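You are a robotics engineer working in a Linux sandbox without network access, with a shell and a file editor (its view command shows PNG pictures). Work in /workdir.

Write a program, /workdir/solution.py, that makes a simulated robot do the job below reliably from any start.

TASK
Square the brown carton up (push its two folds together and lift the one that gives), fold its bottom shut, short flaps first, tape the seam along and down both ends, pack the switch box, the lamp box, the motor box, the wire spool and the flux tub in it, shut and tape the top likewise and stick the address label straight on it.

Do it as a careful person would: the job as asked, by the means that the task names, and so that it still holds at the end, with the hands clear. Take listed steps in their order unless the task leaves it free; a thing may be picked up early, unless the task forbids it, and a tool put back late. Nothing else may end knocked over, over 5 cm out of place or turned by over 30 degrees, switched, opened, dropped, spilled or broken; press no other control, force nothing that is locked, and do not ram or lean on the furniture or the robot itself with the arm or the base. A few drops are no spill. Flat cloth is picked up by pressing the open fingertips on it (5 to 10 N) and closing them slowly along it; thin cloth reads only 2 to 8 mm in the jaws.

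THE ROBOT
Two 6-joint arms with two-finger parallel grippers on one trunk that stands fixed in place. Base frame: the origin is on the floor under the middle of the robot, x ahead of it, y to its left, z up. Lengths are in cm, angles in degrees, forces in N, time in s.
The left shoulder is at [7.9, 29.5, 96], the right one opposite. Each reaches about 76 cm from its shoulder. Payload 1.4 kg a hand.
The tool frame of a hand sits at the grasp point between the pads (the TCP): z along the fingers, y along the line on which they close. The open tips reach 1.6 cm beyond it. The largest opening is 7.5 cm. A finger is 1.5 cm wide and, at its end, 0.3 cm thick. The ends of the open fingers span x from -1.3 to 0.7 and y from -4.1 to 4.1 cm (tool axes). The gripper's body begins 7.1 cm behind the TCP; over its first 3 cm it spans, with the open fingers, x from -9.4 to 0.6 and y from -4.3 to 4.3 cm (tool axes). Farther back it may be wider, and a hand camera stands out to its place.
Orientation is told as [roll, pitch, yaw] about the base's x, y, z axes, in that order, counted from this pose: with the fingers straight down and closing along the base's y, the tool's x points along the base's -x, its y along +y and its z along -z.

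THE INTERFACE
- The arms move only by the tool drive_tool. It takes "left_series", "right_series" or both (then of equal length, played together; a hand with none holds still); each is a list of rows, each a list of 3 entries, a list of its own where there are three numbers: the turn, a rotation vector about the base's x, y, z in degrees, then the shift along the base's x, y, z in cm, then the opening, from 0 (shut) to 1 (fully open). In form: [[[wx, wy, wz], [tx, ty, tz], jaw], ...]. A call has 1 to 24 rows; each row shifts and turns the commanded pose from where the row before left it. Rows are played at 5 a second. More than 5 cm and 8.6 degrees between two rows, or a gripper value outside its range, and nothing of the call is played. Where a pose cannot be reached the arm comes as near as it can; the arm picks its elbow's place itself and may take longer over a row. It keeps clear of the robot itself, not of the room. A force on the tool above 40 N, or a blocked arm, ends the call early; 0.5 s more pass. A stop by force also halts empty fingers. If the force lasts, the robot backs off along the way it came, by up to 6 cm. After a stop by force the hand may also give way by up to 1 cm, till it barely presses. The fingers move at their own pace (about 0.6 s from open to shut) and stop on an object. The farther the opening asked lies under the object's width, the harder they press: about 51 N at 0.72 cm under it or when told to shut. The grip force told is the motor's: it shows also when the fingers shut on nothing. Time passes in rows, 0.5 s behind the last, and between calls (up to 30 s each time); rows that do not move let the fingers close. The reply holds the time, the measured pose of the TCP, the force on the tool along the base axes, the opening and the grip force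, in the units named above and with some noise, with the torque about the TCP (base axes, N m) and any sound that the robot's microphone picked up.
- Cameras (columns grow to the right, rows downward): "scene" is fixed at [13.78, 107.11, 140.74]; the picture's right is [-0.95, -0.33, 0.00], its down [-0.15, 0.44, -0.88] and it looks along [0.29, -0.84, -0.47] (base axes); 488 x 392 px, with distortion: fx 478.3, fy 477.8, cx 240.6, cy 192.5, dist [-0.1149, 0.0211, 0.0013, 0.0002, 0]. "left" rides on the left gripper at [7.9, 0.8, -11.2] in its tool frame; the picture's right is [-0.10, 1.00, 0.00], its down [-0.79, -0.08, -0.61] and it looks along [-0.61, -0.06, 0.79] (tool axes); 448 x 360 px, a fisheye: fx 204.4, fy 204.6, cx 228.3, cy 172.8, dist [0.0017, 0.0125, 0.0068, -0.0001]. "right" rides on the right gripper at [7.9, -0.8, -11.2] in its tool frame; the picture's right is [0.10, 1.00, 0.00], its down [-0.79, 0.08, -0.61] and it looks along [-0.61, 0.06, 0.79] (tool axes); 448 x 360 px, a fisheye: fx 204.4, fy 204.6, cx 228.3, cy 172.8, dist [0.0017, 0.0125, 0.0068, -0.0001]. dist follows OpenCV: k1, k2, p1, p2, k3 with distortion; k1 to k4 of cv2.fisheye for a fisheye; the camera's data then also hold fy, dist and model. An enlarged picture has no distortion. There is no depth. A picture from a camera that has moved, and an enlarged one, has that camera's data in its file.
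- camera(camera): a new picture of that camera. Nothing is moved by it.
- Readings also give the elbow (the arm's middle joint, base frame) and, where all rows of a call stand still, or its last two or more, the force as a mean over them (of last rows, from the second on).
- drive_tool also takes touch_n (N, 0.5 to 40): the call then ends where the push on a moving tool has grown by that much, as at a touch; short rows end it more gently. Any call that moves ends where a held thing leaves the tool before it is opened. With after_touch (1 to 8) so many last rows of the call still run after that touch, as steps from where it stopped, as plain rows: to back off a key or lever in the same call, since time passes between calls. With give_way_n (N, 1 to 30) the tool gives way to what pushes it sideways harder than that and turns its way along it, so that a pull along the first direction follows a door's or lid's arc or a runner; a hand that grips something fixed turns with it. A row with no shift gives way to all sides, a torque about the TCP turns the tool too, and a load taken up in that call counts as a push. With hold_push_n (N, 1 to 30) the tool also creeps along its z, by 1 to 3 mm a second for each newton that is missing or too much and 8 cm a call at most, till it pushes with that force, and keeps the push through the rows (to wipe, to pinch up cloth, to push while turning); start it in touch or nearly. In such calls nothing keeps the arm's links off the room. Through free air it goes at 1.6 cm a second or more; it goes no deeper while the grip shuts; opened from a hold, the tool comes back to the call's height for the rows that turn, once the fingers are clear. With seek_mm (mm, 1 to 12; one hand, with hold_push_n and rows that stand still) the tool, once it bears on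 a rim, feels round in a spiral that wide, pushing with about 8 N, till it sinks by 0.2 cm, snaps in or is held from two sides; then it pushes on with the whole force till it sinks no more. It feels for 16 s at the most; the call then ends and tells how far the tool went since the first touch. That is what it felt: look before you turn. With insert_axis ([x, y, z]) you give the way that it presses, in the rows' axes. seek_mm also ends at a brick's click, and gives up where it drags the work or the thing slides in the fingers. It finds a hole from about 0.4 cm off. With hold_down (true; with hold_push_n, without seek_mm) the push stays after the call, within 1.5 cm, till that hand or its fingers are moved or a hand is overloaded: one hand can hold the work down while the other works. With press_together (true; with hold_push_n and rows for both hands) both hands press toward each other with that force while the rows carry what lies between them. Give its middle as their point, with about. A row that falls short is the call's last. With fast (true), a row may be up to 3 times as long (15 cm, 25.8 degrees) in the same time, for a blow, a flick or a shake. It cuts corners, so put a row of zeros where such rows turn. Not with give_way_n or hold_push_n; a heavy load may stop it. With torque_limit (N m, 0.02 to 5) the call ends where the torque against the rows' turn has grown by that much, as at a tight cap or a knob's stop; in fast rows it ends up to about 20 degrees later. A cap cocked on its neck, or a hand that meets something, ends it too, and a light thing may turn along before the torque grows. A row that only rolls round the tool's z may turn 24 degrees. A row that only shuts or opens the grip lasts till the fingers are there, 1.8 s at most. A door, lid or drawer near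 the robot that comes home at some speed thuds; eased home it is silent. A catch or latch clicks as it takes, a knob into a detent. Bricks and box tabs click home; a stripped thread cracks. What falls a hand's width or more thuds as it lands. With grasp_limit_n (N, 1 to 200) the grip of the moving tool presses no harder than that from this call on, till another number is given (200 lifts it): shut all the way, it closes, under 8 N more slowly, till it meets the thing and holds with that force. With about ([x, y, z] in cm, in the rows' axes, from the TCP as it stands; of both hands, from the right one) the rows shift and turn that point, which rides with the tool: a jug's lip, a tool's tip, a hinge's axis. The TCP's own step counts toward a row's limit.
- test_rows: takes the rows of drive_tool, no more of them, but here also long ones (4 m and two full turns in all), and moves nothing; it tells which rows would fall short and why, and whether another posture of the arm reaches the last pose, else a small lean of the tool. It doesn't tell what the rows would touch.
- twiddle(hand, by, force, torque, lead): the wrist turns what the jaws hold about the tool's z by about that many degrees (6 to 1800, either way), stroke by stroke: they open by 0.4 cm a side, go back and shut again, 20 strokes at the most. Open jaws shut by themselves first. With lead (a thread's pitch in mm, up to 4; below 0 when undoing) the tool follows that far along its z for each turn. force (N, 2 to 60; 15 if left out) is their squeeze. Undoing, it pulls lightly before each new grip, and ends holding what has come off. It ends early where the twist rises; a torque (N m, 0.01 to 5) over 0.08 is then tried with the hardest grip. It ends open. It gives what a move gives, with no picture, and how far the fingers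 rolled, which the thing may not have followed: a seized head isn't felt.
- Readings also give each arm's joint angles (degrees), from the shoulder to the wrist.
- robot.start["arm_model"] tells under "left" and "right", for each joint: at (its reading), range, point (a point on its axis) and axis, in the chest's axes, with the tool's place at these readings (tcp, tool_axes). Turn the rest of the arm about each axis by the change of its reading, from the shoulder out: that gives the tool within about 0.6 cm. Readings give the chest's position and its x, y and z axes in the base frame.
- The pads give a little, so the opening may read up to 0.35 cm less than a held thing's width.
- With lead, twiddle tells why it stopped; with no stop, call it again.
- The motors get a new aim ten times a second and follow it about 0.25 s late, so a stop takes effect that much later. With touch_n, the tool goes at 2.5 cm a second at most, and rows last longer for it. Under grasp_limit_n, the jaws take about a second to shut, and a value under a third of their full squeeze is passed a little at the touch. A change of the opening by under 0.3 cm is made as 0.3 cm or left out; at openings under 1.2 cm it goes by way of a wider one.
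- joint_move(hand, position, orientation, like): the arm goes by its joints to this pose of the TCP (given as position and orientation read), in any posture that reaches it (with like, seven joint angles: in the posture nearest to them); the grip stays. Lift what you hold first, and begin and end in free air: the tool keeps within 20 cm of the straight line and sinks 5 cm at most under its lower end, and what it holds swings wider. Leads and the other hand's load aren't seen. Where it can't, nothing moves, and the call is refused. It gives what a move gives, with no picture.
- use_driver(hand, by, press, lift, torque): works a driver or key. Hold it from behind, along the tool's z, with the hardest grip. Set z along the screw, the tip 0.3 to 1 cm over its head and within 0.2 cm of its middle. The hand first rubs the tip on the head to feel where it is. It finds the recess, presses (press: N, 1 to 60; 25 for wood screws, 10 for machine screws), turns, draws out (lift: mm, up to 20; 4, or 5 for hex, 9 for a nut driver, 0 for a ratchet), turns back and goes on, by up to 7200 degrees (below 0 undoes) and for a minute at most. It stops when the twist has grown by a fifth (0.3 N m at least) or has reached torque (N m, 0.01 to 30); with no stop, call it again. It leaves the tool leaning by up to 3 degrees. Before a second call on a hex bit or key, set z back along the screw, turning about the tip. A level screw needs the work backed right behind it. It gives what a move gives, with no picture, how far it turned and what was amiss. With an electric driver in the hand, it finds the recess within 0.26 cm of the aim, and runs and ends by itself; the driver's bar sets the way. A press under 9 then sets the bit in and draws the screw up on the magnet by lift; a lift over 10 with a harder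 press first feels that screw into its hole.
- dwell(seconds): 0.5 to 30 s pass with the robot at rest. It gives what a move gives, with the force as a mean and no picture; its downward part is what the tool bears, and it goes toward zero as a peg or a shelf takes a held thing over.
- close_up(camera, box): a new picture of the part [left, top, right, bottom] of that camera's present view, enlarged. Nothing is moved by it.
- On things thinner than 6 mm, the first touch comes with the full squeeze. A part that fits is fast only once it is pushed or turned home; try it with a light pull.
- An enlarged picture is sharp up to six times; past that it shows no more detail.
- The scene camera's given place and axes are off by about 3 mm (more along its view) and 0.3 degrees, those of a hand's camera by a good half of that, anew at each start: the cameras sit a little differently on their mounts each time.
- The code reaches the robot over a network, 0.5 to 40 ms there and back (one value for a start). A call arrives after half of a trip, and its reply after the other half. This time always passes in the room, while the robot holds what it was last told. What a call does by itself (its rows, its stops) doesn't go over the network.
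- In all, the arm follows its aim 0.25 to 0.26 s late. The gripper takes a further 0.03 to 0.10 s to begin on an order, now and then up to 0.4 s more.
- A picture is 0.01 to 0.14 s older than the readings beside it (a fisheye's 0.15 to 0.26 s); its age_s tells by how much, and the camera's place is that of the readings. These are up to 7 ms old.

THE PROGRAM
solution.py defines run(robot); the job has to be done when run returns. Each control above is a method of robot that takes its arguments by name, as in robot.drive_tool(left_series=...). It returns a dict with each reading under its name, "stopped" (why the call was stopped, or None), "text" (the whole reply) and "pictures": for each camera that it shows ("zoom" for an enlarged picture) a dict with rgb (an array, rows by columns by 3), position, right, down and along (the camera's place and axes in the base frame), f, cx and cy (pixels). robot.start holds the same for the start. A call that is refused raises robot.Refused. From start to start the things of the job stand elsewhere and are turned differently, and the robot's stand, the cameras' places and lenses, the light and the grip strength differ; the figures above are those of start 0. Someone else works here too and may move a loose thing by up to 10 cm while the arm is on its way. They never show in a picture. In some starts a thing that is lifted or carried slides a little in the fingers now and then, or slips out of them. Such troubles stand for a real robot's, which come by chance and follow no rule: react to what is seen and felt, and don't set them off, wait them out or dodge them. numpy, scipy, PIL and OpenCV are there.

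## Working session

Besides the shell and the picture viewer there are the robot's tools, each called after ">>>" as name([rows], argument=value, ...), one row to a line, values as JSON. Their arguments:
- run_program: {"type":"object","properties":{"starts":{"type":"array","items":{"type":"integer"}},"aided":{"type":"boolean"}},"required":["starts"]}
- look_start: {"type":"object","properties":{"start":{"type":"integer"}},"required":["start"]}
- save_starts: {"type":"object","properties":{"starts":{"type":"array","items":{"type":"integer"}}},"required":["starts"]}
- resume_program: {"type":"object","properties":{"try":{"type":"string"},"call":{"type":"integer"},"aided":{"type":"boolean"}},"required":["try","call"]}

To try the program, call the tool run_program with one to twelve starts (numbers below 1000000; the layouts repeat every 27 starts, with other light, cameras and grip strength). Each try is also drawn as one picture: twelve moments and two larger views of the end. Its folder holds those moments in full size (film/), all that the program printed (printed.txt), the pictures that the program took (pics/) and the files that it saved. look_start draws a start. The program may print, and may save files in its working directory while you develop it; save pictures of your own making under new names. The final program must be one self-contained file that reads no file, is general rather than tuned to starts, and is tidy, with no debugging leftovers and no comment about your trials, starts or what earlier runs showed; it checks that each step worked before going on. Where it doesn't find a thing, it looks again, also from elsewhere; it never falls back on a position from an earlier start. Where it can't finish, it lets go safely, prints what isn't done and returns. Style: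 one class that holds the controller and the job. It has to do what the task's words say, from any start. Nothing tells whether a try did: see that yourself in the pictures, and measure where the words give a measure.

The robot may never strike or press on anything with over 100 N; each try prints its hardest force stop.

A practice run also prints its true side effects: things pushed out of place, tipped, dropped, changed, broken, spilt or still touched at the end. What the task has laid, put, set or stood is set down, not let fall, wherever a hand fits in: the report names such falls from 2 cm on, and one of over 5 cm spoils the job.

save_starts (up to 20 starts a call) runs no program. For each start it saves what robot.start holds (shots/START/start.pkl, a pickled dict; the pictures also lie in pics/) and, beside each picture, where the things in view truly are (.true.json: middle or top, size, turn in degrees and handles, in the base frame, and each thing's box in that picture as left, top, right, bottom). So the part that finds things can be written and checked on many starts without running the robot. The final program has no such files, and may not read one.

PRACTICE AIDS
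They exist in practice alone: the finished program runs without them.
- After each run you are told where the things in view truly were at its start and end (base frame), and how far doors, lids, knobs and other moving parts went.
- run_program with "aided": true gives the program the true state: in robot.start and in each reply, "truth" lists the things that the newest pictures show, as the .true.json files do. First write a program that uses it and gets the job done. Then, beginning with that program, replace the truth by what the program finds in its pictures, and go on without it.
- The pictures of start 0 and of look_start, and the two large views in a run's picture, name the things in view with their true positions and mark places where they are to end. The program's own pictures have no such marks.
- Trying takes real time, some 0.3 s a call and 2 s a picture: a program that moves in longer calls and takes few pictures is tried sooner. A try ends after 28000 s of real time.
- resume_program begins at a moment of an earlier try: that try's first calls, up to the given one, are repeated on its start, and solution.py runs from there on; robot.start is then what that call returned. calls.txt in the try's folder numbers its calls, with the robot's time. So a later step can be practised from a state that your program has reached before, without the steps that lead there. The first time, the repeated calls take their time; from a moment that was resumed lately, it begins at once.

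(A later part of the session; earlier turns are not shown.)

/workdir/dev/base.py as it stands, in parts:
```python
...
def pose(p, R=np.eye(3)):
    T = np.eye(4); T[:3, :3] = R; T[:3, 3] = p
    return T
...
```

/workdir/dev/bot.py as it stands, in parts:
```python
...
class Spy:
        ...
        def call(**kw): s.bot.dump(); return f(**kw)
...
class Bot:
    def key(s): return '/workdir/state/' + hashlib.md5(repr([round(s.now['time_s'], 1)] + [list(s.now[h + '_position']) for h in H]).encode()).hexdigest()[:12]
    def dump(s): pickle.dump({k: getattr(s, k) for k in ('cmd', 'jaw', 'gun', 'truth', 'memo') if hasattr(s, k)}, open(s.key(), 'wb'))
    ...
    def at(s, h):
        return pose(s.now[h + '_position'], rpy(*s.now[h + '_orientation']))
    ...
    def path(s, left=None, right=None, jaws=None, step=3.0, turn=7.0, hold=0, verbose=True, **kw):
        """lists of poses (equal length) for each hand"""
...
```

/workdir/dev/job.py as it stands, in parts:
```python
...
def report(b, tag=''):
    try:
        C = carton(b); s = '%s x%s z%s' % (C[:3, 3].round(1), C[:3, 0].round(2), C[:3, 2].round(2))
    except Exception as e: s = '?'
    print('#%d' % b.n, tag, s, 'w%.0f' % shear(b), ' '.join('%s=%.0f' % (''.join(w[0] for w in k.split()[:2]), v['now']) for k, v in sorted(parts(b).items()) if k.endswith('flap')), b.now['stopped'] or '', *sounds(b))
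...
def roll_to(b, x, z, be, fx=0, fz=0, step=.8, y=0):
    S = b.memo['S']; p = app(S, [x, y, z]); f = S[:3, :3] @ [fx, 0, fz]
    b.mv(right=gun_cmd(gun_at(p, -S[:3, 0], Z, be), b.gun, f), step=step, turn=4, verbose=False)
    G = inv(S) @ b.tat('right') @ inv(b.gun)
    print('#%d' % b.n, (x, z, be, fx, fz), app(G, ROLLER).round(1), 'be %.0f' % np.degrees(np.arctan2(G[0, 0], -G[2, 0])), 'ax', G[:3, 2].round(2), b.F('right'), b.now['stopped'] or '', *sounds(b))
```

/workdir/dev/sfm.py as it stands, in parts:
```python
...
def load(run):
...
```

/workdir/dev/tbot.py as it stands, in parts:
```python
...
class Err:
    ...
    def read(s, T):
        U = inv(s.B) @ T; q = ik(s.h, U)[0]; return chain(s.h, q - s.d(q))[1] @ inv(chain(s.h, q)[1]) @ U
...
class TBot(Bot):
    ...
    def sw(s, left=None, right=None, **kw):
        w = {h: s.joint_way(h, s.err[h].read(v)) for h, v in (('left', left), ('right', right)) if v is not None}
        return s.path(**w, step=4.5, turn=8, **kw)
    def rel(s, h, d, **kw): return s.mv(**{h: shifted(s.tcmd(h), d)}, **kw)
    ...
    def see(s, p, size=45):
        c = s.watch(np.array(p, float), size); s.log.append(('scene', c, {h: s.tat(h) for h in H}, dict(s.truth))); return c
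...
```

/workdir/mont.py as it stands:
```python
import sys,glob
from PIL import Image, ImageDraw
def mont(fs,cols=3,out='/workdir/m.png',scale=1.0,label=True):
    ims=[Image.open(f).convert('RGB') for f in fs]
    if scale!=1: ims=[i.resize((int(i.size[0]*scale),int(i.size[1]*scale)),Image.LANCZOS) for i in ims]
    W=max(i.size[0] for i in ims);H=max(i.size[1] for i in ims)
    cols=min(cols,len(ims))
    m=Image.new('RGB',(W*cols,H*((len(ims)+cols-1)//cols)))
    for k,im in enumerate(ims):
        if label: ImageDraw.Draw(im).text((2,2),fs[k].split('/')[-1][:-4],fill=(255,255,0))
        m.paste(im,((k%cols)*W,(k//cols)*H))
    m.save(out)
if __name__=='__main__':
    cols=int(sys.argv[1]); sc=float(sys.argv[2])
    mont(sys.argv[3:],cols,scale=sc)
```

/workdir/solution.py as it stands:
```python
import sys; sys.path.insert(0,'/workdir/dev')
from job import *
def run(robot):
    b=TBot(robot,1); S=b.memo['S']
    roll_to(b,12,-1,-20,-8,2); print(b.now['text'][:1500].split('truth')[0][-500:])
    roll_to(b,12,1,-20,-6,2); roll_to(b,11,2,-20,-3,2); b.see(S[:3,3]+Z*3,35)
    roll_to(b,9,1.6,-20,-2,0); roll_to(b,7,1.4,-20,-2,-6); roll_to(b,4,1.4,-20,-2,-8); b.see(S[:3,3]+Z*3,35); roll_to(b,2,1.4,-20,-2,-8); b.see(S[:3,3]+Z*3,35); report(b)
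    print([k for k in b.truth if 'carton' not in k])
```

```bash
cd /workdir; cat dev/base.py dev/bot.py dev/tbot.py dev/box.py
```

```text
import numpy as np, cv2
from scipy.spatial.transform import Rotation as Rot
np.set_printoptions(precision=2, suppress=True, linewidth=200)
R0 = np.diag([-1.0, 1.0, -1.0])
X, Y, Z = np.eye(3)
def rot(axis, deg):
    axis = np.asarray(axis, float)
    return Rot.from_rotvec(axis / np.linalg.norm(axis) * np.radians(deg)).as_matrix()
def rpy(r, p, y):
    return Rot.from_euler('xyz', [r, p, y], degrees=True).as_matrix() @ R0
def to_rpy(R):
    return Rot.from_matrix(R[:3, :3] @ R0).as_euler('xyz', degrees=True)
def pose(p, R=np.eye(3)):
    T = np.eye(4); T[:3, :3] = R; T[:3, 3] = p
    return T
def inv(T):
    return pose(-T[:3, :3].T @ T[:3, 3], T[:3, :3].T)
def rvec(R):
    return np.degrees(Rot.from_matrix(R[:3, :3]).as_rotvec())
def rmat(v):
    return Rot.from_rotvec(np.radians(v)).as_matrix()
def unit(v):
    v = np.asarray(v, float); return v / np.linalg.norm(v)
def app(T, p):
    return np.asarray(p, float) @ T[:3, :3].T + T[:3, 3]
def blend(A, B, s):
    return pose(A[:3, 3] + s * (B[:3, 3] - A[:3, 3]), rmat(s * rvec(B[:3, :3] @ A[:3, :3].T)) @ A[:3, :3])
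def shifted(T, d):
    return pose(T[:3, 3] + np.asarray(d, float), T[:3, :3])
def tool(z, y):
    """orientation with fingers along z and closing (about) along y"""
    z = unit(z); x = unit(np.cross(y, z)); return np.column_stack([x, np.cross(z, x), z])

class Kin:
    def __init__(s, model, chest=(0, 0, 96.0)):
        idx = [0, 1, 3, 4, 5, 6]
        s.at = np.array(model['at'])[idx]; s.rng = np.array(model['range'])[idx]
        s.pt = np.array(model['point'])[idx] + chest; s.ax = np.array([unit(a) for a in np.array(model['axis'])[idx]])
        u, _, v = np.linalg.svd(np.array(model['tool_axes']).T)
        s.T0 = pose(np.array(model['tcp']) + chest, u @ v)
    def frames(s, q):
        T = np.eye(4); out = []
        for i in range(6):
            R = rmat(s.ax[i] * (q[i] - s.at[i]))
            T = T @ pose(s.pt[i] - R @ s.pt[i], R); out.append(T)
        return out
    def fk(s, q):
        return s.frames(q)[-1] @ s.T0
    def jac(s, q):
        F = s.frames(q); T = F[-1] @ s.T0; J = np.zeros((6, 6))
        for i in range(6):
            a = F[i][:3, :3] @ s.ax[i]; p = app(F[i], s.pt[i])
            J[:3, i] = np.cross(a, T[:3, 3] - p) * np.pi / 180; J[3:, i] = a
        return T, J
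    def ik(s, T, q0=None):
        q = np.array(s.at if q0 is None else q0, float); w = np.array([1, 1, 1, .3, .3, .3])
        for _ in range(60):
            C, J = s.jac(q)
            e = np.r_[T[:3, 3] - C[:3, 3], rvec(T[:3, :3] @ C[:3, :3].T)] * w
            if np.linalg.norm(e) < 1e-3: break
            J = J * w[:, None]
            dq = np.linalg.solve(J.T @ J + 1e-4 * np.eye(6), J.T @ e)
            q = np.clip(q + dq * min(1, 20 / np.abs(dq).max()), s.rng[:, 0], s.rng[:, 1])
        return q, np.linalg.norm(e)

class Cam:
    def __init__(s, d, T=None):
        s.rgb = d.get('rgb'); s.f = d['f']; s.fy = d.get('fy', d['f']); s.cx = d['cx']; s.cy = d['cy']
        s.model = d.get('model'); s.dist = np.array(d.get('dist', [0] * 5), float)
        if T is None:
            u, _, v = np.linalg.svd(np.column_stack([d['right'], d['down'], d['along']]))
            T = pose(d['position'], u @ v)
        s.T = T
    def project(s, P):
        p = app(inv(s.T), P); k = s.dist
        if s.model == 'fisheye':
            r = np.hypot(p[..., 0], p[..., 1]) + 1e-9; t = np.arctan2(r, p[..., 2]); t2 = t * t
            g = t * (1 + t2 * (k[0] + t2 * (k[1] + t2 * (k[2] + t2 * k[3])))) / r
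            x, y = p[..., 0] * g, p[..., 1] * g
        else:
            z = np.maximum(p[..., 2], 1e-3); x, y = p[..., 0] / z, p[..., 1] / z
            if s.model == 'radial':
                r2 = np.minimum(x * x + y * y, 1.2); g = 1 + r2 * (k[0] + r2 * (k[1] + r2 * k[4]))
                x, y = x * g + 2 * k[2] * x * y + k[3] * (r2 + 2 * x * x), y * g + k[2] * (r2 + 2 * y * y) + 2 * k[3] * x * y
        return np.stack([s.f * x + s.cx, s.fy * y + s.cy], -1)
    def rays(s, uv):
        uv = np.asarray(uv, float); x = (uv[..., 0] - s.cx) / s.f; y = (uv[..., 1] - s.cy) / s.fy; k = s.dist
        if s.model == 'fisheye':
            rd = np.hypot(x, y) + 1e-9; t = rd.copy()
            for _ in range(12):
                t2 = t * t
                t = t - (t * (1 + t2 * (k[0] + t2 * (k[1] + t2 * (k[2] + t2 * k[3])))) - rd) / (1 + t2 * (3 * k[0] + t2 * (5 * k[1] + t2 * (7 * k[2] + t2 * 9 * k[3]))))
            d = np.stack([x / rd * np.sin(t), y / rd * np.sin(t), np.cos(t)], -1)
        else:
            if s.model == 'radial':
                x0, y0 = x, y
                for _ in range(12):
                    r2 = x * x + y * y; g = 1 + r2 * (k[0] + r2 * (k[1] + r2 * k[4]))
                    x, y = (x0 - 2 * k[2] * x * y - k[3] * (r2 + 2 * x * x)) / g, (y0 - k[2] * (r2 + 2 * y * y) - 2 * k[3] * x * y) / g
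            d = np.stack([x, y, np.ones_like(x)], -1); d /= np.linalg.norm(d, axis=-1, keepdims=True)
        return d @ s.T[:3, :3].T
    def on_plane(s, uv, z):
        d = s.rays(uv); o = s.T[:3, 3]
        return o + d * ((z - o[2]) / d[..., 2])[..., None]
    def ortho(s, x0, x1, y0, y1, z, res=0.2):
        xs = np.arange(x1, x0, -res); ys = np.arange(y1, y0, -res)
        P = np.stack(np.broadcast_arrays(xs[:, None], ys[None, :], z), -1)
        uv = s.project(P).astype(np.float32)
        return cv2.remap(s.rgb, uv[..., 0], uv[..., 1], cv2.INTER_LINEAR)
def load_cam(png):
    import json
    from PIL import Image
    d = json.load(open(png[:-4] + '.json')); d['rgb'] = np.array(Image.open(png).convert('RGB'))
    return Cam(d)

LIM = np.array([[-148, 173], [-88, 118], [2, 175], [-88, 88], [2, 178], [-118, 118]], float)
L1, L2, L3, BEND = 26.4, 25.22, 7.41, 13.75
WRIST = np.array([-4.4, 0, -16.62])
SIDE = {'left': 1, 'right': -1}
def chain(h, q):
    """points along the arm (shoulder, elbow, wrist pitch, wrist) and the tool pose"""
    sg = SIDE[h]; Rb = rot(Z, -sg * q[0])
    P0 = np.array([6, 30 * sg, 96.0]) + Rb @ [2, 0, 0]
    P1 = P0 + Rb @ rot(Y, q[1]) @ Z * L1
    P2 = P1 + Rb @ rot(Y, q[1] + q[2] - BEND) @ Z * L2
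    Rd = Rb @ rot(Y, q[1] + q[2] + q[3])
    P3 = P2 + Rd @ Z * L3
    R = Rd @ rot(X, -sg * (q[4] - 90)) @ rot(Z, -sg * q[5])
    return np.array([P0, P1, P2, P3]), pose(P3 - R @ WRIST, R)
def ik(h, T):
    """joint angles and the margin (deg) to the nearest limit; negative when out of reach"""
    sg = SIDE[h]; R = T[:3, :3]; W = T[:3, 3] + R @ WRIST - [6, 30 * sg, 96.0]
    az = np.arctan2(W[1], W[0]); c, s = np.cos(az), np.sin(az)
    M = np.array([[c, s, 0], [-s, c, 0], [0, 0, 1]]) @ R
    pitch = np.arctan2(M[0, 2], M[2, 2])
    if pitch < -1: pitch += 2 * np.pi
    side = -np.arcsin(np.clip(M[1, 2], -1, 1)); roll = np.arctan2(M[1, 0], M[1, 1])
    r = np.hypot(W[0], W[1]) - 2 - L3 * np.sin(pitch); z = W[2] - L3 * np.cos(pitch); D = np.hypot(r, z)
    e = np.arccos(np.clip((D * D - L1 * L1 - L2 * L2) / (2 * L1 * L2), -1, 1))
    a2 = np.arctan2(r, z) - np.arctan2(L2 * np.sin(e), L1 + L2 * np.cos(e))
    q = np.degrees([-sg * az, a2, e, 0, -sg * side, -sg * roll]) + [0, 0, BEND, 0, 90, 0]
    q[3] = np.degrees(pitch) - q[1] - q[2]
    return q, min(np.min(q - LIM[:, 0]), np.min(LIM[:, 1] - q), 4 * (L1 + L2 - D))
def torques(h, q):
    P, T = chain(h, q); sg = SIDE[h]; n = rot(Z, -sg * q[0]) @ Y
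    ms = [((P[0] + P[1]) / 2, 1.2), ((P[1] + P[2]) / 2, 1.0), ((P[2] + P[3]) / 2, .45), (app(T, [-4, 0, -11]), 1.1)]
    t = np.zeros(6)
    for j in (1, 2, 3): t[j] = sum(np.cross(p - P[j - 1], [0, 0, -m * .098]) @ n for p, m in ms[j - 1:])
    a5 = -sg * np.cross(n, unit(P[3] - P[2])); t[4] = np.cross(ms[3][0] - P[3], [0, 0, -1.1 * .098]) @ a5
    return t
def jac(h, q):
    """rows: joints; columns: TCP shift (cm/rad) and turn"""
    P, T = chain(h, q); sg = SIDE[h]; n = rot(Z, -sg * q[0]) @ Y
    axes = [-sg * Z, n, n, n, -sg * np.cross(n, unit(P[3] - P[2])), -sg * T[:3, 2]]
    pts = [np.array([6, 30 * sg, 96.0]), P[0], P[1], P[2], P[3], P[3]]
    return np.array([np.r_[np.cross(a, T[:3, 3] - p), a] for a, p in zip(axes, pts)])
def hand_points(h, T, w=7.5):
    """points on the hand's and wrist's hull, base frame"""
    sg = SIDE[h]; P = []
    for s in (-1, 1):
        for x, z, t in ((.5, 1.85, .3), (-.8, 1.85, .3), (-2.6, 0, .5), (.6, -.7, .6), (-4, -1.9, 1), (-6, -3.9, 1.7), (.6, -3, 1.4), (-8, -5, 2.2), (-10.2, -5.8, 2.3), (.6, -5.5, 2.3), (-5, -5.5, 2.3)):
            P += [(x, s * w / 2, z), (x, s * (w / 2 + t), z)]
        P += [(x, s * 4.3, z) for x in (-9.4, -4.4, .6) for z in (-6.4, -8.6)]
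    P += [(-4.4 + 2.9 * np.cos(a), 2.9 * np.sin(a), z) for a in np.arange(8) * np.pi / 4 for z in (-11, -15, -19)]
    P += [(x, y + sg, z) for x in (7.3, 9.9) for y in (-1.4, 1.4) for z in (-10.6, -13.4)] + [(3, sg, -11), (5, sg, -12)]
    P = app(T, np.array(P)); q = ik(h, T)[0]; C, _ = chain(h, q); n = rot(Z, -sg * q[0]) @ Y; d = unit(C[3] - C[2]); o = np.cross(d, n)
    M = [C[3] + o * a + n * b + d * c for a in (3, 7) for b in (-2.9, 2.9) for c in (-4.4, 3.1)]
    return np.vstack([P, M])
from base import *
import pickle
H = ('left', 'right')
import os, atexit, hashlib
class Spy:
    def __init__(s, robot, bot): s.robot = robot; s.bot = bot
    def __getattr__(s, k):
        f = getattr(s.robot, k)
        if not callable(f): return f
        def call(**kw): s.bot.dump(); return f(**kw)
        return call
class Bot:
    def key(s): return '/workdir/state/' + hashlib.md5(repr([round(s.now['time_s'], 1)] + [list(s.now[h + '_position']) for h in H]).encode()).hexdigest()[:12]
    def dump(s): pickle.dump({k: getattr(s, k) for k in ('cmd', 'jaw', 'gun', 'truth', 'memo') if hasattr(s, k)}, open(s.key(), 'wb'))
    def resync(s, *hands):
        for h in hands or H:
            s.take(s.r.joint_move(hand=h, position=list(s.now[h + '_position']), orientation=list(s.now[h + '_orientation']))) if not setattr(s, '_T', s.at(h)) else 0; s.cmd[h] = s._T
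    def __init__(s, robot):
        s.r = Spy(robot, s); s.memo = {}; s.now = dict(robot.start); s.truth = {}; s.n = 0
        s.kin = {h: Kin(pickle.load(open('/workdir/shots/0/start.pkl', 'rb'))['arm_model'][h]) for h in H}
        s.take(robot.start, count=False)
        s.cmd = {h: s.at(h) for h in H}
        s.jaw = {h: min(1.0, s.now[h + '_width'] / 7.5) if s.now[h + '_gripper_force'] < 5 else 0.0 for h in H}
        if os.path.exists(s.key()) and s.now['time_s'] > 0: s.__dict__.update(pickle.load(open(s.key(), 'rb')))
        elif s.now['time_s'] > 0: print('NO SAVED STATE')
        atexit.register(s.dump)
    def take(s, r, count=True):
        s.n += count
        s.now.update(r)
        for t in r.get('truth', []) or []: s.truth[t['name']] = t
        return r
    def at(s, h):
        return pose(s.now[h + '_position'], rpy(*s.now[h + '_orientation']))
    def q(s, h):
        return np.array(s.now[h + '_joint angles'])[[0, 1, 3, 4, 5, 6]]
    def F(s, h):
        return np.array(s.now[h + '_contact_force'])
    def show(s, tag='', hands=H):
        for h in hands:
            A = s.at(h); C = s.cmd[h]
            print('#%d t%.1f' % (s.n, s.now['time_s']), tag, h[0], 'p', A[:3, 3].round(1), 'rpy', to_rpy(A).round(0), 'err', (A[:3, 3] - C[:3, 3]).round(1), rvec(A[:3, :3] @ C[:3, :3].T).round(1), 'F', s.F(h), 'w', s.now[h + '_width'], s.now['stopped'] or '')
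    def path(s, left=None, right=None, jaws=None, step=3.0, turn=7.0, hold=0, verbose=True, **kw):
        """lists of poses (equal length) for each hand"""
        ways = {h: w if isinstance(w, list) else [w] for h, w in (('left', left), ('right', right)) if w is not None}
        jaws = jaws or {}
        for h in jaws:
            s.jaw[h] = jaws[h]
            if h not in ways: ways[h] = [s.cmd[h]] * max([1] + [len(w) for w in ways.values()])
        N = max(len(w) for w in ways.values())
        seq = {h: [s.cmd[h]] for h in ways}
        for k in range(N):
            tgt = {h: w[min(k, len(w) - 1)] for h, w in ways.items()}; frm = {h: seq[h][-1] for h in ways}
            n = max(1, *[int(np.ceil(max(np.linalg.norm(tgt[h][:3, 3] - frm[h][:3, 3]) / step, np.linalg.norm(rvec(tgt[h][:3, :3] @ frm[h][:3, :3].T)) / turn) - 1e-6)) for h in ways])
            for h in ways: seq[h] += [blend(frm[h], tgt[h], (i + 1) / n) for i in range(n)]
        for h in ways: seq[h] += [seq[h][-1]] * hold
        M = len(next(iter(seq.values()))) - 1
        for a in range(0, M, 24):
            b = min(M, a + 24)
            args = {h + '_series': [[rvec(q[i + 1][:3, :3] @ q[i][:3, :3].T).tolist(), (q[i + 1][:3, 3] - q[i][:3, 3]).tolist(), float(s.jaw[h])] for i in range(a, b)] for h, q in seq.items()}
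            r = s.take(s.r.drive_tool(**args, **kw))
            for h in ways: s.cmd[h] = seq[h][b]
            if getattr(s, 'loud', 0): print(r['text'][:1500].split('truth')[0])
            short = [l for l in r['text'].split('\n') if 'out of reach' in l]
            if short:
                print('   SHORT', short); k = a + int(short[0].split('row ')[1].split()[0].strip(',;:'))
                for h in ways: s.cmd[h] = s.at(h) if any(l.startswith(h) for l in short) else seq[h][k]
                break
            if r['stopped']:
                for h in ways: s.cmd[h] = s.at(h)
                break
        if verbose: s.show(hands=list(ways))
        return r
    def go(s, h, T, jaw=None, **kw):
        return s.path(**{h: T}, jaws=None if jaw is None else {h: jaw}, **kw)
    def grip(s, h, jaw, **kw):
        return s.path(jaws={h: jaw}, hold=3, **kw)
    def pic(s, c):
        r = s.take(s.r.camera(camera=c)); return Cam(r['pictures'][c])
    def zoom(s, c, box):
        r = s.take(s.r.close_up(camera=c, box=[float(b) for b in box])); return Cam(r['pictures']['zoom'])
    def watch(s, p, size=40.0):
        """enlarged scene picture round a point"""
        if not hasattr(s, 'scene'):
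            s.scene = Cam(s.r.start['pictures']['scene']) if 'scene' in s.r.start.get('pictures', {}) else s.pic('scene')
        u, v = s.scene.project(np.array(p, float)); d = np.linalg.norm(s.scene.T[:3, 3] - p)
        w = min(244, s.scene.f * size / d / 2); hh = w * 392 / 488
        u = np.clip(u, w, 488 - w); v = np.clip(v, hh, 392 - hh)
        return s.zoom('scene', [u - w, v - hh, u + w, v + hh])
    def T(s, name):
        t = s.truth[name]; return np.array(t['centre']), t['yaw']
    def joint_way(s, h, T):
        a = ik(h, s.cmd[h])[0]; b, m = ik(h, T)
        if m < 0: print('SWING beyond limit', h, b.round(0), round(m, 1)); b = np.clip(b, LIM[:, 0] + 1, LIM[:, 1] - 1)
        n = int(np.abs(b - a).max() / 4) + 1
        return [chain(h, a + (b - a) * (i + 1) / n)[1] for i in range(n)]
    def swing(s, h, T, **kw):
        return s.path(**{h: s.joint_way(h, T)}, step=4.5, turn=8, **kw)
from bot import *
import os, time
class Err:
    """true pose <-> read pose"""
    def __init__(s, h, x):
        k = 0 if h == 'left' else 6; s.h = h
        s.off = x[k:k + 6]; s.comp = np.array([0, .045, 0, .3, .3, 0]); s.off = s.off + np.array([0, 0, 5.4 * x[14], 0, 0, 0]); s.play = np.array([0, 0, 0, .09, .1, 0])
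        g = x[48 + k:54 + k]; B = pose([6, 30 * SIDE[h], 90]); s.B = B @ pose(g[:3], rmat(g[3:])) @ inv(B)
        e = x[30 + k:36 + k]; s.mount = pose(e[:3], rmat(e[3:]))
    def d(s, q):
        t = torques(s.h, q); return s.off + s.comp * t + s.play * np.tanh(t / .05)
    def true(s, T):
        q = ik(s.h, T)[0]; return s.B @ chain(s.h, q + s.d(q))[1] @ inv(chain(s.h, q)[1]) @ T
    def read(s, T):
        U = inv(s.B) @ T; q = ik(s.h, U)[0]; return chain(s.h, q - s.d(q))[1] @ inv(chain(s.h, q)[1]) @ U
def variant():
    for k in range(99):
        try:
            os.close(os.open('/workdir/lock/%d' % k, os.O_CREAT | os.O_EXCL)); print('variant', k); return k
        except FileExistsError: pass
class TBot(Bot):
    def __init__(s, robot, start=1):
        Bot.__init__(s, robot)
        x = pickle.load(open('/workdir/runs/007_start%d/T2.pkl' % start, 'rb'))[0]
        s.err = {h: Err(h, x) for h in H}; s.log = []
    def tat(s, h): return s.err[h].true(s.at(h))
    def tcmd(s, h): return s.err[h].true(s.cmd[h])
    def show(s, tag='', hands=H):
        for h in hands:
            A = s.tat(h); C = s.tcmd(h)
            print('#%d t%.0f' % (s.n, s.now['time_s']), tag, h[0], A[:3, 3].round(1), to_rpy(A).round(0), 'e', (A[:3, 3] - C[:3, 3]).round(1), rvec(A[:3, :3] @ C[:3, :3].T).round(0), 'F', s.F(h), 'w', s.now[h + '_width'], s.now['stopped'] or '')
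    def mv(s, left=None, right=None, **kw):
        w = {h: [s.err[h].read(T) for T in (v if isinstance(v, list) else [v])] for h, v in (('left', left), ('right', right)) if v is not None}
        for h in w:
            for T in w[h]:
                q, m = ik(h, T)
                if m < 0: print('UNREACHABLE', h, T[:3, 3], to_rpy(T), q.round(0), round(m, 1)); break
        return s.path(**w, **kw)
    def sw(s, left=None, right=None, **kw):
        w = {h: s.joint_way(h, s.err[h].read(v)) for h, v in (('left', left), ('right', right)) if v is not None}
        return s.path(**w, step=4.5, turn=8, **kw)
    def rel(s, h, d, **kw): return s.mv(**{h: shifted(s.tcmd(h), d)}, **kw)
    def cam(s, h, box=None):
        c = s.pic(h) if box is None else s.zoom(h, box)
        c.T = s.tat(h) @ inv(s.at(h)) @ c.T @ s.err[h].mount
        s.log.append((h, c, s.tat(h), dict(s.truth))); return c
    def see(s, p, size=45):
        c = s.watch(np.array(p, float), size); s.log.append(('scene', c, {h: s.tat(h) for h in H}, dict(s.truth))); return c
    def save(s): pickle.dump(s.log, open('log.pkl', 'wb'))
    def carton(s):
        t = {k: v for k, v in ((t['name'], t) for t in s.now.get('truth', []))}
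        c = t.get('brown carton', {})
        print('   carton', c.get('centre'), c.get('yaw'), c.get('tilt'), ' '.join('%s=%.0f' % (''.join(w[0] for w in k.split()[2:]), v['now']) for k, v in sorted(t.items()) if 'now' in v))
def tip(p, R, off=(-0.3, 0, 1.6)):
    return pose(np.asarray(p, float) - R @ np.asarray(off, float), R)
ROLLER = np.array([14.1, -5.0, 0])
def grasp_in_gun(alpha, gx=-7.5, gz=-0.5, flip=False):
    a = np.radians(alpha)
    return pose([gx, -1.85, gz], tool([np.cos(a), 0, -np.sin(a)], -Y if flip else Y))
def gun_at(p, u, up, beta):
    """gun pose with the roller's middle at p, travelling along u on a face with normal up, handle leaning ahead by beta"""
    b = np.radians(beta); n = -up * np.cos(b) - u * np.sin(b); a = np.cross(up, u)
    R = np.column_stack([n, np.cross(a, n), a]); return pose(p - R @ ROLLER, R)
def settle(b, h, T, tol=.15, n=3):
    for _ in range(n):
        A = b.tat(h); d = T[:3, 3] - A[:3, 3]; r = rvec(T[:3, :3] @ A[:3, :3].T)
        if np.linalg.norm(d) < tol and np.linalg.norm(r) < .7: break
        C = b.tcmd(h); b.mv(**{h: pose(C[:3, 3] + np.clip(d, -1, 1), rmat(np.clip(r, -4, 4)) @ C[:3, :3])}, verbose=False)
    print('   settled', h, (b.tat(h)[:3, 3] - T[:3, 3]).round(2))
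def look_pose(h, eye, target):
    """a reachable tool pose whose camera at eye looks at target"""
    sg = SIDE[h]; M = pose([7.9, .8 * sg, -11.2], np.column_stack([unit([-.1 * sg, 1, 0]), np.cross(unit([-.61, -.06 * sg, .79]), unit([-.1 * sg, 1, 0])), unit([-.61, -.06 * sg, .79])]))
    u, _, v = np.linalg.svd(M[:3, :3]); M[:3, :3] = u @ v
    d = unit(np.array(target, float) - eye); best = None
    for a in range(0, 360, 10):
        for up in (15, 25):
            T = pose(eye, rot(d, a) @ tool(d, np.cross(d, Z) + 1e-3) @ rot(X, -up)) @ inv(M); m = min(ik(h, T)[1], 3 * (min(app(T, [[0, 0, 2], [-10, 0, -6], [-14, 0, -17]])[:, 2]) - 80))
            if best is None or m > best[0]: best = (m, T)
    return best[1]
def gun_pose(b):
    p, yaw = b.T('blue tape gun'); return pose(p, rot(Z, yaw))
def zoom_on(b, h, p, size):
    c = b.cam(h); u, v = c.project(np.array(p, float)); w = min(150, c.f * size / np.linalg.norm(c.T[:3, 3] - p) / 2); hh = w * .8
    u = np.clip(u, w, 448 - w); v = np.clip(v, hh, 360 - hh)
    return b.cam(h, [u - w, v - hh, u + w, v + hh])
KQ = np.array([80, 80, 80, 10, 10, 10.])
def loaded(h, T, f, at=None):
    """command that holds the tool at T while it exerts f (N) at the point at"""
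    q = ik(h, T)[0]; f = np.asarray(f, float); w = np.r_[f, np.zeros(3) if at is None else np.cross(at - T[:3, 3], f)]
    return chain(h, q + np.degrees(jac(h, q) @ w / 100 / KQ))[1]
def rec(b):
    if not hasattr(b, 'data'): b.data = []
    for h in H: b.data.append((h, b.at(h), b.cmd[h], b.F(h), np.array(b.now[h + '_wrist_torque'])))
    pickle.dump(b.data, open('data.pkl', 'wb'))
def walls(b):
    t = {t['name']: t for t in b.now.get('truth', [])}; c = t.get('brown carton', {})
    print('   carton', c.get('centre'), c.get('yaw'), c.get('tilt'), ' '.join('%s=%.1f' % (''.join(w[0] for w in k.split()[2:]), v['now']) for k, v in sorted(t.items()) if 'now' in v))
def gun_cmd(G, g, f=np.zeros(3), h='right'):
    """command that holds the gun at G while its roller exerts f"""
    T = G @ g; q = ik(h, T)[0]; c = app(G, [0, 0, 0]); p = app(G, ROLLER); f = np.asarray(f, float)
    w = np.r_[Z * 4.5, np.cross(c - T[:3, 3], Z * 4.5)] + np.r_[f, np.cross(p - T[:3, 3], f)]
    return chain(h, q + np.degrees(jac(h, q) @ w / 100 / KQ))[1]
def sounds(b):
    return [l for l in b.now['text'].split('\n') if 'sound' in l.lower() or 'heard' in l.lower()]
from plan import *
TIP = np.array([-.15, 0, 1.85])
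OUT = {'L': -X, 'R': X, 'N': -Y, 'F': Y}
def hinge(S, k):
    n = OUT[k]; p = n * (10.67 if k in 'LR' else 7.67) - Z * (.4 if k in 'LR' else 0)
    return S @ pose(p, np.column_stack([np.cross(n, Z), n, Z]))
def flap_point(S, k, a, r, out=0., along=0.):
    return app(hinge(S, k) @ pose([0, 0, 0], rot(X, a)), [along, .5 + out, r])
def shell(S, ang, depth=18.7):
    out = []
    for k in 'LRNF':
        W = hinge(S, k); hl = 7.85 if k in 'LR' else 10.85
        out += [(W @ pose(-Z * depth / 2), np.array([hl, .18, depth / 2])), (W @ pose([0, 0, 0], rot(X, ang.get(k, 0))) @ pose(Z * 3.75), np.array([hl - .5, .18, 3.75]))]
    return out
```

>>> resume_program(try="050_start1", call=170, aided=true)

```text
start 1: the program crashed; ended at 249 s after 0 calls; force stops 0; side effects: parcel goods was pushed out of place; parcel back bottom is still touched; parcel front bottom is still touched; parcel gun is still touched; picture: runs/051_start1/film.png
truly, at the start (base frame, cm): brown carton middle [52.3, 15.6, 74.2], turned -91.0 degrees; switch box middle [48.6, 40.3, 75.6], turned -82.0 degrees; brown carton inside top [47.3, 15.6, 81.8], turned -91.0 degrees; lamp box middle [56.7, 44.7, 75.7], turned 7.0 degrees; motor box middle [56.8, 37.1, 76.1], turned 2.0 degrees; wire spool middle [40.8, 43.7, 75.8], turned 95.0 degrees; flux tub middle [41.6, 35.7, 76.3], turned -85.0 degrees; address label middle [60.3, -36.1, 81.5], turned -87.0 degrees; brown carton back bottom flap middle [42.8, 0.7, 75.1], turned to 0.0 degrees (shut 90.0, open 0.0); brown carton front bottom flap middle [42.9, 15.7, 74.2], turned to 0.0 degrees (shut 90.0, open 0.0); brown carton left bottom flap middle [43.3, 18.7, 74.8], turned to 0.0 degrees (shut 90.0, open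 0.0); brown carton back wall middle [52.1, 0.6, 75.1], turned to 178.0 degrees (shut 90.0, open 0.0); brown carton left wall middle [52.3, 18.6, 74.8], turned to 2.0 degrees (shut 90.0, open 0.0); order tray middle [49.1, 40.3, 74.6], turned -85.0 degrees; blue tape gun middle [51.7, -18.1, 76.9], turned 11.0 degrees; brown carton back top flap middle [61.5, 0.5, 75.1], turned to 0.0 degrees (shut 90.0, open 0.0)
truly, at the end (base frame, cm): brown carton middle [41.6, -3.5, 87.2], turned -32.0 degrees; switch box middle [48.7, 51.7, 75.6], turned -81.0 degrees; brown carton inside top [45.6, 3.0, 92.1], turned -32.0 degrees; lamp box middle [56.6, 58.8, 75.7], turned 5.0 degrees; motor box middle [56.1, 54.8, 76.1], turned 3.0 degrees; wire spool middle [40.9, 54.9, 75.8], turned 96.0 degrees; flux tub middle [41.7, 47.5, 76.3], turned -73.0 degrees; address label middle [60.3, -36.1, 81.5], turned -87.0 degrees; brown carton left bottom flap middle [39.7, 6.6, 92.3], turned to 90.7 degrees (shut 90.0, open 0.0); brown carton left wall middle [36.5, 8.6, 87.1], turned to 89.5 degrees (shut 90.0, open 0.0); blue tape gun middle [60.8, -7.9, 104.4], turned 147.0 degrees; brown carton front bottom flap middle [43.5, -0.3, 92.7], turned to 90.4 degrees (shut 90.0, open 0.0); brown carton back bottom flap middle [47.7, 6.3, 92.7], turned to 90.4 degrees (shut 90.0, open 0.0); brown carton back wall middle [49.7, 9.5, 87.2], turned to 90.5 degrees (shut 90.0, open 0.0); brown carton right bottom flap middle [51.5, -0.6, 92.3], turned to 91.1 degrees (shut 90.0, open 0.0); brown carton left top flap middle [36.6, 8.6, 78.1], turned to 0.0 degrees (shut 90.0, open 0.0)
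truly, parts that move: brown carton back bottom flap turns from 90 (shut) to 0 (open) degrees: 0 at the start, 0 to 90.4 on the way, 90.4 at the end; brown carton front bottom flap turns from 90 (shut) to 0 (open) degrees: 0 at the start, 0 to 90.4 on the way, 90.4 at the end; brown carton left bottom flap turns from 90 (shut) to 0 (open) degrees: 0 at the start, 0 to 90.7 on the way, 90.7 at the end; brown carton back wall turns from 90 (shut) to 0 (open) degrees: 178 at the start, 89.9 to 178 on the way, 90.5 at the end; brown carton left wall turns from 90 (shut) to 0 (open) degrees: 2 at the start, 2 to 90.1 on the way, 89.5 at the end; brown carton back top flap turns from 90 (shut) to 0 (open) degrees: 0 at the start, 0 to 1 on the way, 1 at the end; brown carton right bottom flap turns from 90 (shut) to 0 (open) degrees: 91.1 at the start, 91.1 to 91.1 on the way, 91.1 at the end; brown carton front top flap turns from 90 (shut) to 0 (open) degrees: 0.6 at the start, 0.3 to 0.6 on the way, 0.3 at the end
NO SAVED STATE
Traceback (most recent call last):
  File "solution.py", line 4, in run
    b=TBot(robot,1); S=b.memo['S']
                       ~~~~~~^^^^^
KeyError: 'S'
```

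```bash
cd /workdir; ls -lt state | head -5; tail -8 runs/050_start1/calls.txt; cat runs/050_start1/solution.py; tail -20 runs/050_start1/printed.txt
```

```text
total 316
-rw-r--r-- 1 agent agent 3198 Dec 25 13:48 c04e3548b162
-rw-r--r-- 1 agent agent 4656 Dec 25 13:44 b6c155979654
-rw-r--r-- 1 agent agent 4656 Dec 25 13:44 e226f5d20a91
-rw-r--r-- 1 agent agent 4656 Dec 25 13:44 9d0bcab374f6
163 243.8 s drive_tool
164 244.7 s drive_tool
165 245.8 s drive_tool
166 247.0 s drive_tool
167 248.5 s drive_tool
168 248.6 s camera
169 248.6 s camera
170 248.7 s close_up
import sys; sys.path.insert(0,'/workdir/dev')
from job import *
def run(robot):
    b=TBot(robot,1); b.see([42,4,86],70); report(b); b.jaw['right']=0; b.jaw['left']=0; b.gun=g=pickle.load(open('/workdir/gun1.pkl','rb')); b.resync()
    S,F=rim(b); W=tape_way(S,b0=-20); u=-S[:3,0]; b.memo['S']=S
    hold_down(b,S)
    p,n,be=W[0]
    transit(b,'right',gun_at(p+n*2.5,u,Z,be)@g,wrap=lambda P: gun_cmd(P@inv(g),g))
    def go(k,f,gap=0):
        p,n,be=W[k]; b.mv(right=gun_cmd(gun_at(p+n*gap,u,Z,be),g,-n*f),step=.8,verbose=False); print(k,app(inv(S),roller_at(b)),app(inv(S),p),b.F('right'),*sounds(b))
    go(0,0,1); go(0,3); b.cam('right'); b.see(S[:3,3]+Z*3,45); print([k for k in b.truth if 'carton' not in k])
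    for k in range(1,6): go(k,3)
    report(b)
    for k in range(6,10): go(k,5)
    b.cam('right'); b.cam('left'); b.see(S[:3,3]+Z*3,45); print([k for k in b.truth if 'carton' not in k]); report(b)
#9 hold [45.7  3.  87.1] x[ 0.85 -0.53 -0.  ] z[-0. -0. -1.] w90 bb=90 fb=90 ft=0 lb=90 lt=0 rb=91 
      [-8.19 -0.06 -0.08] [ 0.4  0.9 13.9]
#10 hold [45.7  3.  87.1] x[ 0.85 -0.53 -0.  ] z[-0. -0. -1.] w90 bb=90 fb=90 ft=0 lb=90 lt=0 rb=91 
      [-8.17 -0.02 -0.09] [-0.6  0.5 14.8]
   route right 3 17.9s
0 [13.3  -0.07 -5.67] [12.05  0.   -5.3 ] [ 6.7 -0.2 -3.2]
0 [11.79 -0.1  -5.22] [12.05  0.   -5.3 ] [12.9 -1.  -4. ]
['switch box', 'lamp box', 'motor box', 'wire spool', 'flux tub', 'blue tape gun', 'address label']
1 [11.81 -0.13 -3.83] [12.05  0.   -3.47] [ 0.8 -1.5 -5.1]
2 [11.79 -0.14 -1.99] [12.05  0.   -1.63] [-2.8 -3.  -5.9]
3 [11.78 -0.12 -0.03] [12.05  0.    0.2 ] [-9.  -3.7 -6.5]
4 [11.8  -0.29  0.04] [11.89  0.    0.8 ] [-8.  -1.8 -6.5]
5 [11.9  -0.45 -0.34] [11.45  0.    1.24] [13.1  0.7 -0.3]
#21  [45.7  3.  87.1] x[ 0.85 -0.53 -0.  ] z[-0.  0. -1.] w90 bb=90 fb=90 lb=90 lt=0 rb=91 
6 [12.01 -0.71 -1.81] [10.85  0.    1.4 ] [-2.  -0.8 -4.6]
7 [11.91 -0.53 -1.91] [8.88 0.   1.4 ] [13.9  0.2 -1. ]
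8 [11.82 -0.28 -1.9 ] [6.9 0.  1.4] [ 8.2 -1.  -3.1]
9 [11.66 -0.31 -1.66] [4.93 0.   1.4 ] [ 6.4 -2.3 -2.7] heard: rip
['switch box', 'lamp box', 'motor box', 'wire spool', 'flux tub', 'blue tape gun', 'address label']
#28  [45.6  3.  87.2] x[ 0.85 -0.52  0.  ] z[ 0. -0. -1.] w90 bb=90 fb=90 lb=91 lt=0 rb=91 
```

```bash
cd /workdir; rm state/c04e3548b162; python3 - <<'E'
import re
s=open('dev/bot.py').read()
s=s.replace("""        if os.path.exists(s.key()) and s.now['time_s'] > 0: s.__dict__.update(pickle.load(open(s.key(), 'rb')))
        elif s.now['time_s'] > 0: print('NO SAVED STATE')
        atexit.register(s.dump)""","""        if os.path.exists(s.key()) and s.now['time_s'] > 0: s.__dict__.update(pickle.load(open(s.key(), 'rb')))
        elif s.now['time_s'] > 0:
            import glob
            fs = sorted(glob.glob('/workdir/state/*'), key=os.path.getmtime)[::-1]; D = [pickle.load(open(f, 'rb')) for f in fs]
            cost = [sum(np.linalg.norm(d.get('at', d['cmd'])[h][:3, 3] - s.at(h)[:3, 3]) for h in H) + abs(d.get('t', s.now['time_s']) - s.now['time_s']) for d in D]
            k = int(np.argmin(cost)) if 'at' in D[0] else 0; print('STATE nearest', k, cost[k]); s.__dict__.update({a: v for a, v in D[k].items() if a not in ('at', 't')})""")
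s=s.replace("""{k: getattr(s, k) for k in ('cmd', 'jaw', 'gun', 'truth', 'memo') if hasattr(s, k)}""","""dict({k: getattr(s, k) for k in ('cmd', 'jaw', 'gun', 'truth', 'memo') if hasattr(s, k)}, at={h: s.at(h) for h in H}, t=s.now['time_s'])""")
s=s.replace("s.__dict__.update(pickle.load(open(s.key(), 'rb')))","s.__dict__.update({a: v for a, v in pickle.load(open(s.key(), 'rb')).items() if a not in ('at', 't')})")
s=s.replace("def call(**kw): s.bot.dump(); return f(**kw)","def call(**kw): s.bot.dump(); return f(**kw)")
open('dev/bot.py','w').write(s)
E
echo "    b.dump()" >> solution.py
```

```text
(no output)
```

>>> resume_program(try="050_start1", call=170, aided=true)

```text
start 1: the program ran to its end; ended at 259 s after 11 calls; force stops 0; side effects: parcel goods was pushed out of place; parcel back bottom is still touched; parcel front bottom is still touched; parcel gun is still touched; picture: runs/052_start1/film.png
truly, at the start (base frame, cm): brown carton middle [52.3, 15.6, 74.2], turned -91.0 degrees; switch box middle [48.6, 40.3, 75.6], turned -82.0 degrees; brown carton inside top [47.3, 15.6, 81.8], turned -91.0 degrees; lamp box middle [56.7, 44.7, 75.7], turned 7.0 degrees; motor box middle [56.8, 37.1, 76.1], turned 2.0 degrees; wire spool middle [40.8, 43.7, 75.8], turned 95.0 degrees; flux tub middle [41.6, 35.7, 76.3], turned -85.0 degrees; address label middle [60.3, -36.1, 81.5], turned -87.0 degrees; brown carton back bottom flap middle [42.8, 0.7, 75.1], turned to 0.0 degrees (shut 90.0, open 0.0); brown carton front bottom flap middle [42.9, 15.7, 74.2], turned to 0.0 degrees (shut 90.0, open 0.0); brown carton left bottom flap middle [43.3, 18.7, 74.8], turned to 0.0 degrees (shut 90.0, open 0.0); brown carton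 back wall middle [52.1, 0.6, 75.1], turned to 178.0 degrees (shut 90.0, open 0.0); brown carton left wall middle [52.3, 18.6, 74.8], turned to 2.0 degrees (shut 90.0, open 0.0); order tray middle [49.1, 40.3, 74.6], turned -85.0 degrees; blue tape gun middle [51.7, -18.1, 76.9], turned 11.0 degrees; brown carton back top flap middle [61.5, 0.5, 75.1], turned to 0.0 degrees (shut 90.0, open 0.0)
truly, at the end (base frame, cm): brown carton middle [41.6, -3.6, 87.1], turned -32.0 degrees; switch box middle [48.7, 51.7, 75.6], turned -81.0 degrees; brown carton inside top [45.6, 3.0, 92.1], turned -32.0 degrees; lamp box middle [56.6, 58.8, 75.7], turned 5.0 degrees; motor box middle [56.1, 54.8, 76.1], turned 3.0 degrees; wire spool middle [40.9, 54.9, 75.8], turned 96.0 degrees; flux tub middle [41.7, 47.5, 76.3], turned -73.0 degrees; address label middle [60.3, -36.1, 81.5], turned -87.0 degrees; brown carton left bottom flap middle [39.8, 6.5, 92.2], turned to 91.0 degrees (shut 90.0, open 0.0); brown carton left wall middle [36.6, 8.5, 87.1], turned to 89.4 degrees (shut 90.0, open 0.0); blue tape gun middle [54.4, -3.1, 105.3], turned 150.0 degrees; brown carton front bottom flap middle [43.6, -0.3, 92.7], turned to 90.4 degrees (shut 90.0, open 0.0); brown carton back bottom flap middle [47.7, 6.2, 92.7], turned to 90.4 degrees (shut 90.0, open 0.0); brown carton back wall middle [49.7, 9.5, 87.1], turned to 90.6 degrees (shut 90.0, open 0.0); brown carton left top flap middle [36.6, 8.5, 78.1], turned to 0.0 degrees (shut 90.0, open 0.0); brown carton front top flap middle [41.6, -3.6, 77.8], turned to 0.5 degrees (shut 90.0, open 0.0)
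truly, parts that move: brown carton back bottom flap turns from 90 (shut) to 0 (open) degrees: 0 at the start, 0 to 90.4 on the way, 90.4 at the end; brown carton front bottom flap turns from 90 (shut) to 0 (open) degrees: 0 at the start, 0 to 90.4 on the way, 90.4 at the end; brown carton left bottom flap turns from 90 (shut) to 0 (open) degrees: 0 at the start, 0 to 91 on the way, 91 at the end; brown carton back wall turns from 90 (shut) to 0 (open) degrees: 178 at the start, 90.5 to 178 on the way, 90.6 at the end; brown carton left wall turns from 90 (shut) to 0 (open) degrees: 2 at the start, 2 to 89.5 on the way, 89.4 at the end; brown carton back top flap turns from 90 (shut) to 0 (open) degrees: 0 at the start, 0 to 0 on the way, 0 at the end; brown carton right bottom flap turns from 90 (shut) to 0 (open) degrees: 91.1 at the start, 91.1 to 91.1 on the way, 91.1 at the end; brown carton left top flap turns from 90 (shut) to 0 (open) degrees: 0 at the start, 0 to 0 on the way, 0 at the end
STATE nearest 0 11.344511164851287
#1 (12, -1, -20, -8, 2) [ 9.8 -0.1  0.8] be -23 ax [ 0.03 -1.   -0.01] [ 4.5 -1.7 -4. ]  heard: rip
 122.31]
right_position: [64.57, -7.49, 110.04]
right_orientation: [75.9, -66.1, -16.3]
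right_contact_force: [4.5, -1.7, -4.0]
right_wrist_torque: [-0.65, -1.0, -0.13]
right_width: 2.17
right_gripper_force: 56.8
right_joint angles: [8.2, 43.9, 0.0, 55.7, -0.3, 37.8, 15.9]
right_elbow: [26.09, -27.11, 114.98]
right joints allow a turn about the tool's z of: [90.0, -140.0]
chest position: [-0.01, -0.01, 96.02]
chest axes: [[1.0, 0.0, 0.0002], [0.0, 1.0, 0.0001], [-0.0002, -0.0001, 1.0]]
heard: rip
#2 (12, 1, -20, -6, 2) [ 4.9 -1.4  3.4] be -30 ax [ 0.11 -0.99  0.02] [-5.4 -0.9 -6.6] 
#3 (11, 2, -20, -3, 2) [ 7.  -0.5  3.6] be -25 ax [ 0.07 -1.    0.  ] [-9.8 -1.3 -8.3] 
#6 (9, 1.6, -20, -2, 0) [ 6.6 -0.6  1.9] be -24 ax [ 0.04 -1.    0.01] [ 4.3  0.7 -3.6] 
#7 (7, 1.4, -20, -2, -6) [ 5.4 -0.6  1.4] be -23 ax [ 0.03 -1.    0.01] [5.4 0.3 3.3]  heard: rip
#8 (4, 1.4, -20, -2, -8) [ 2.6 -0.6  1.3] be -22 ax [ 0.03 -1.    0.01] [4.2 0.  4.5]  heard: rip
#10 (2, 1.4, -20, -2, -8) [ 0.7 -0.6  1.3] be -22 ax [ 0.03 -1.    0.01] [5.8 0.7 4.6]  heard: rip
#11  [45.7  2.9 87.1] x[ 0.85 -0.52 -0.  ] z[-0.  0. -1.] w89 bb=90 fb=90 lb=91 lt=0 rb=91 
['switch box', 'lamp box', 'motor box', 'wire spool', 'flux tub', 'blue tape gun', 'address label']
```

```bash
cd /workdir; ls runs/052_start1/pics runs/050_start1/pics; python3 mont.py 2 1.5 runs/052_start1/pics/*zoom*.png
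```

```text
runs/050_start1/pics:
188_right.json
188_right.png
189_scene.json
189_scene.png
190_zoom.json
190_zoom.png
204_right.json
204_right.png
205_zoom.json
205_zoom.png
216_right.json
216_right.png
217_left.json
217_left.png
218_zoom.json
218_zoom.png

runs/052_start1/pics:
220_zoom.json
220_zoom.png
224_scene.json
224_scene.png
225_zoom.json
225_zoom.png
229_zoom.json
229_zoom.png
231_zoom.json
231_zoom.png
```

View /workdir/m.png

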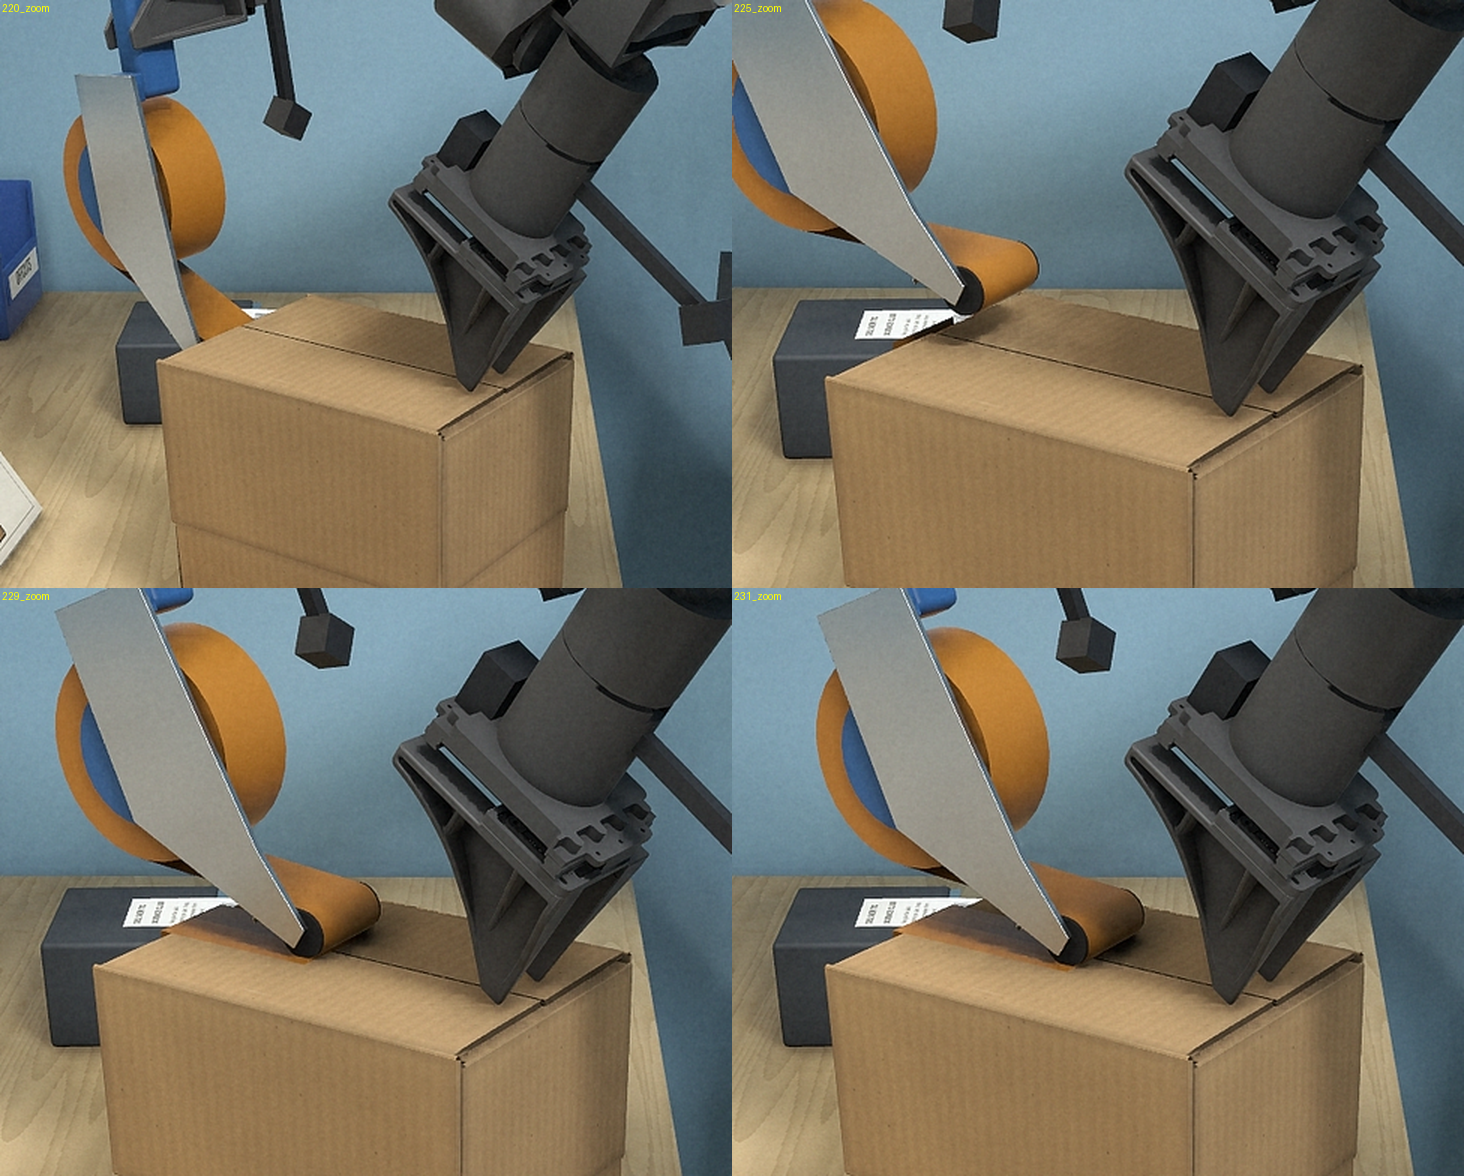

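```bash
cd /workdir; cat > solution.py <<'E'
import sys; sys.path.insert(0,'/workdir/dev')
from job import *
def run(robot):
    b=TBot(robot,1); S=b.memo['S']; b.see(S[:3,3]+Z*3,35)
    b.rel('left',[-2,2,8],verbose=False); report(b,'left up')
    b.sw(left=pose([22,58,100],rpy(0,0,40)),verbose=False); report(b,'left away'); b.see(S[:3,3]+Z*3,45)
    for x,be in ((-1,-10),(-4,5),(-7,25),(-9.5,45),(-10.8,56)):
        roll_to(b,x,1.3,be,-2,-7,y=.4); report(b)
    b.see(S[:3,3]+Z*3,45); b.dump()
E
```

```text
(no output)
```

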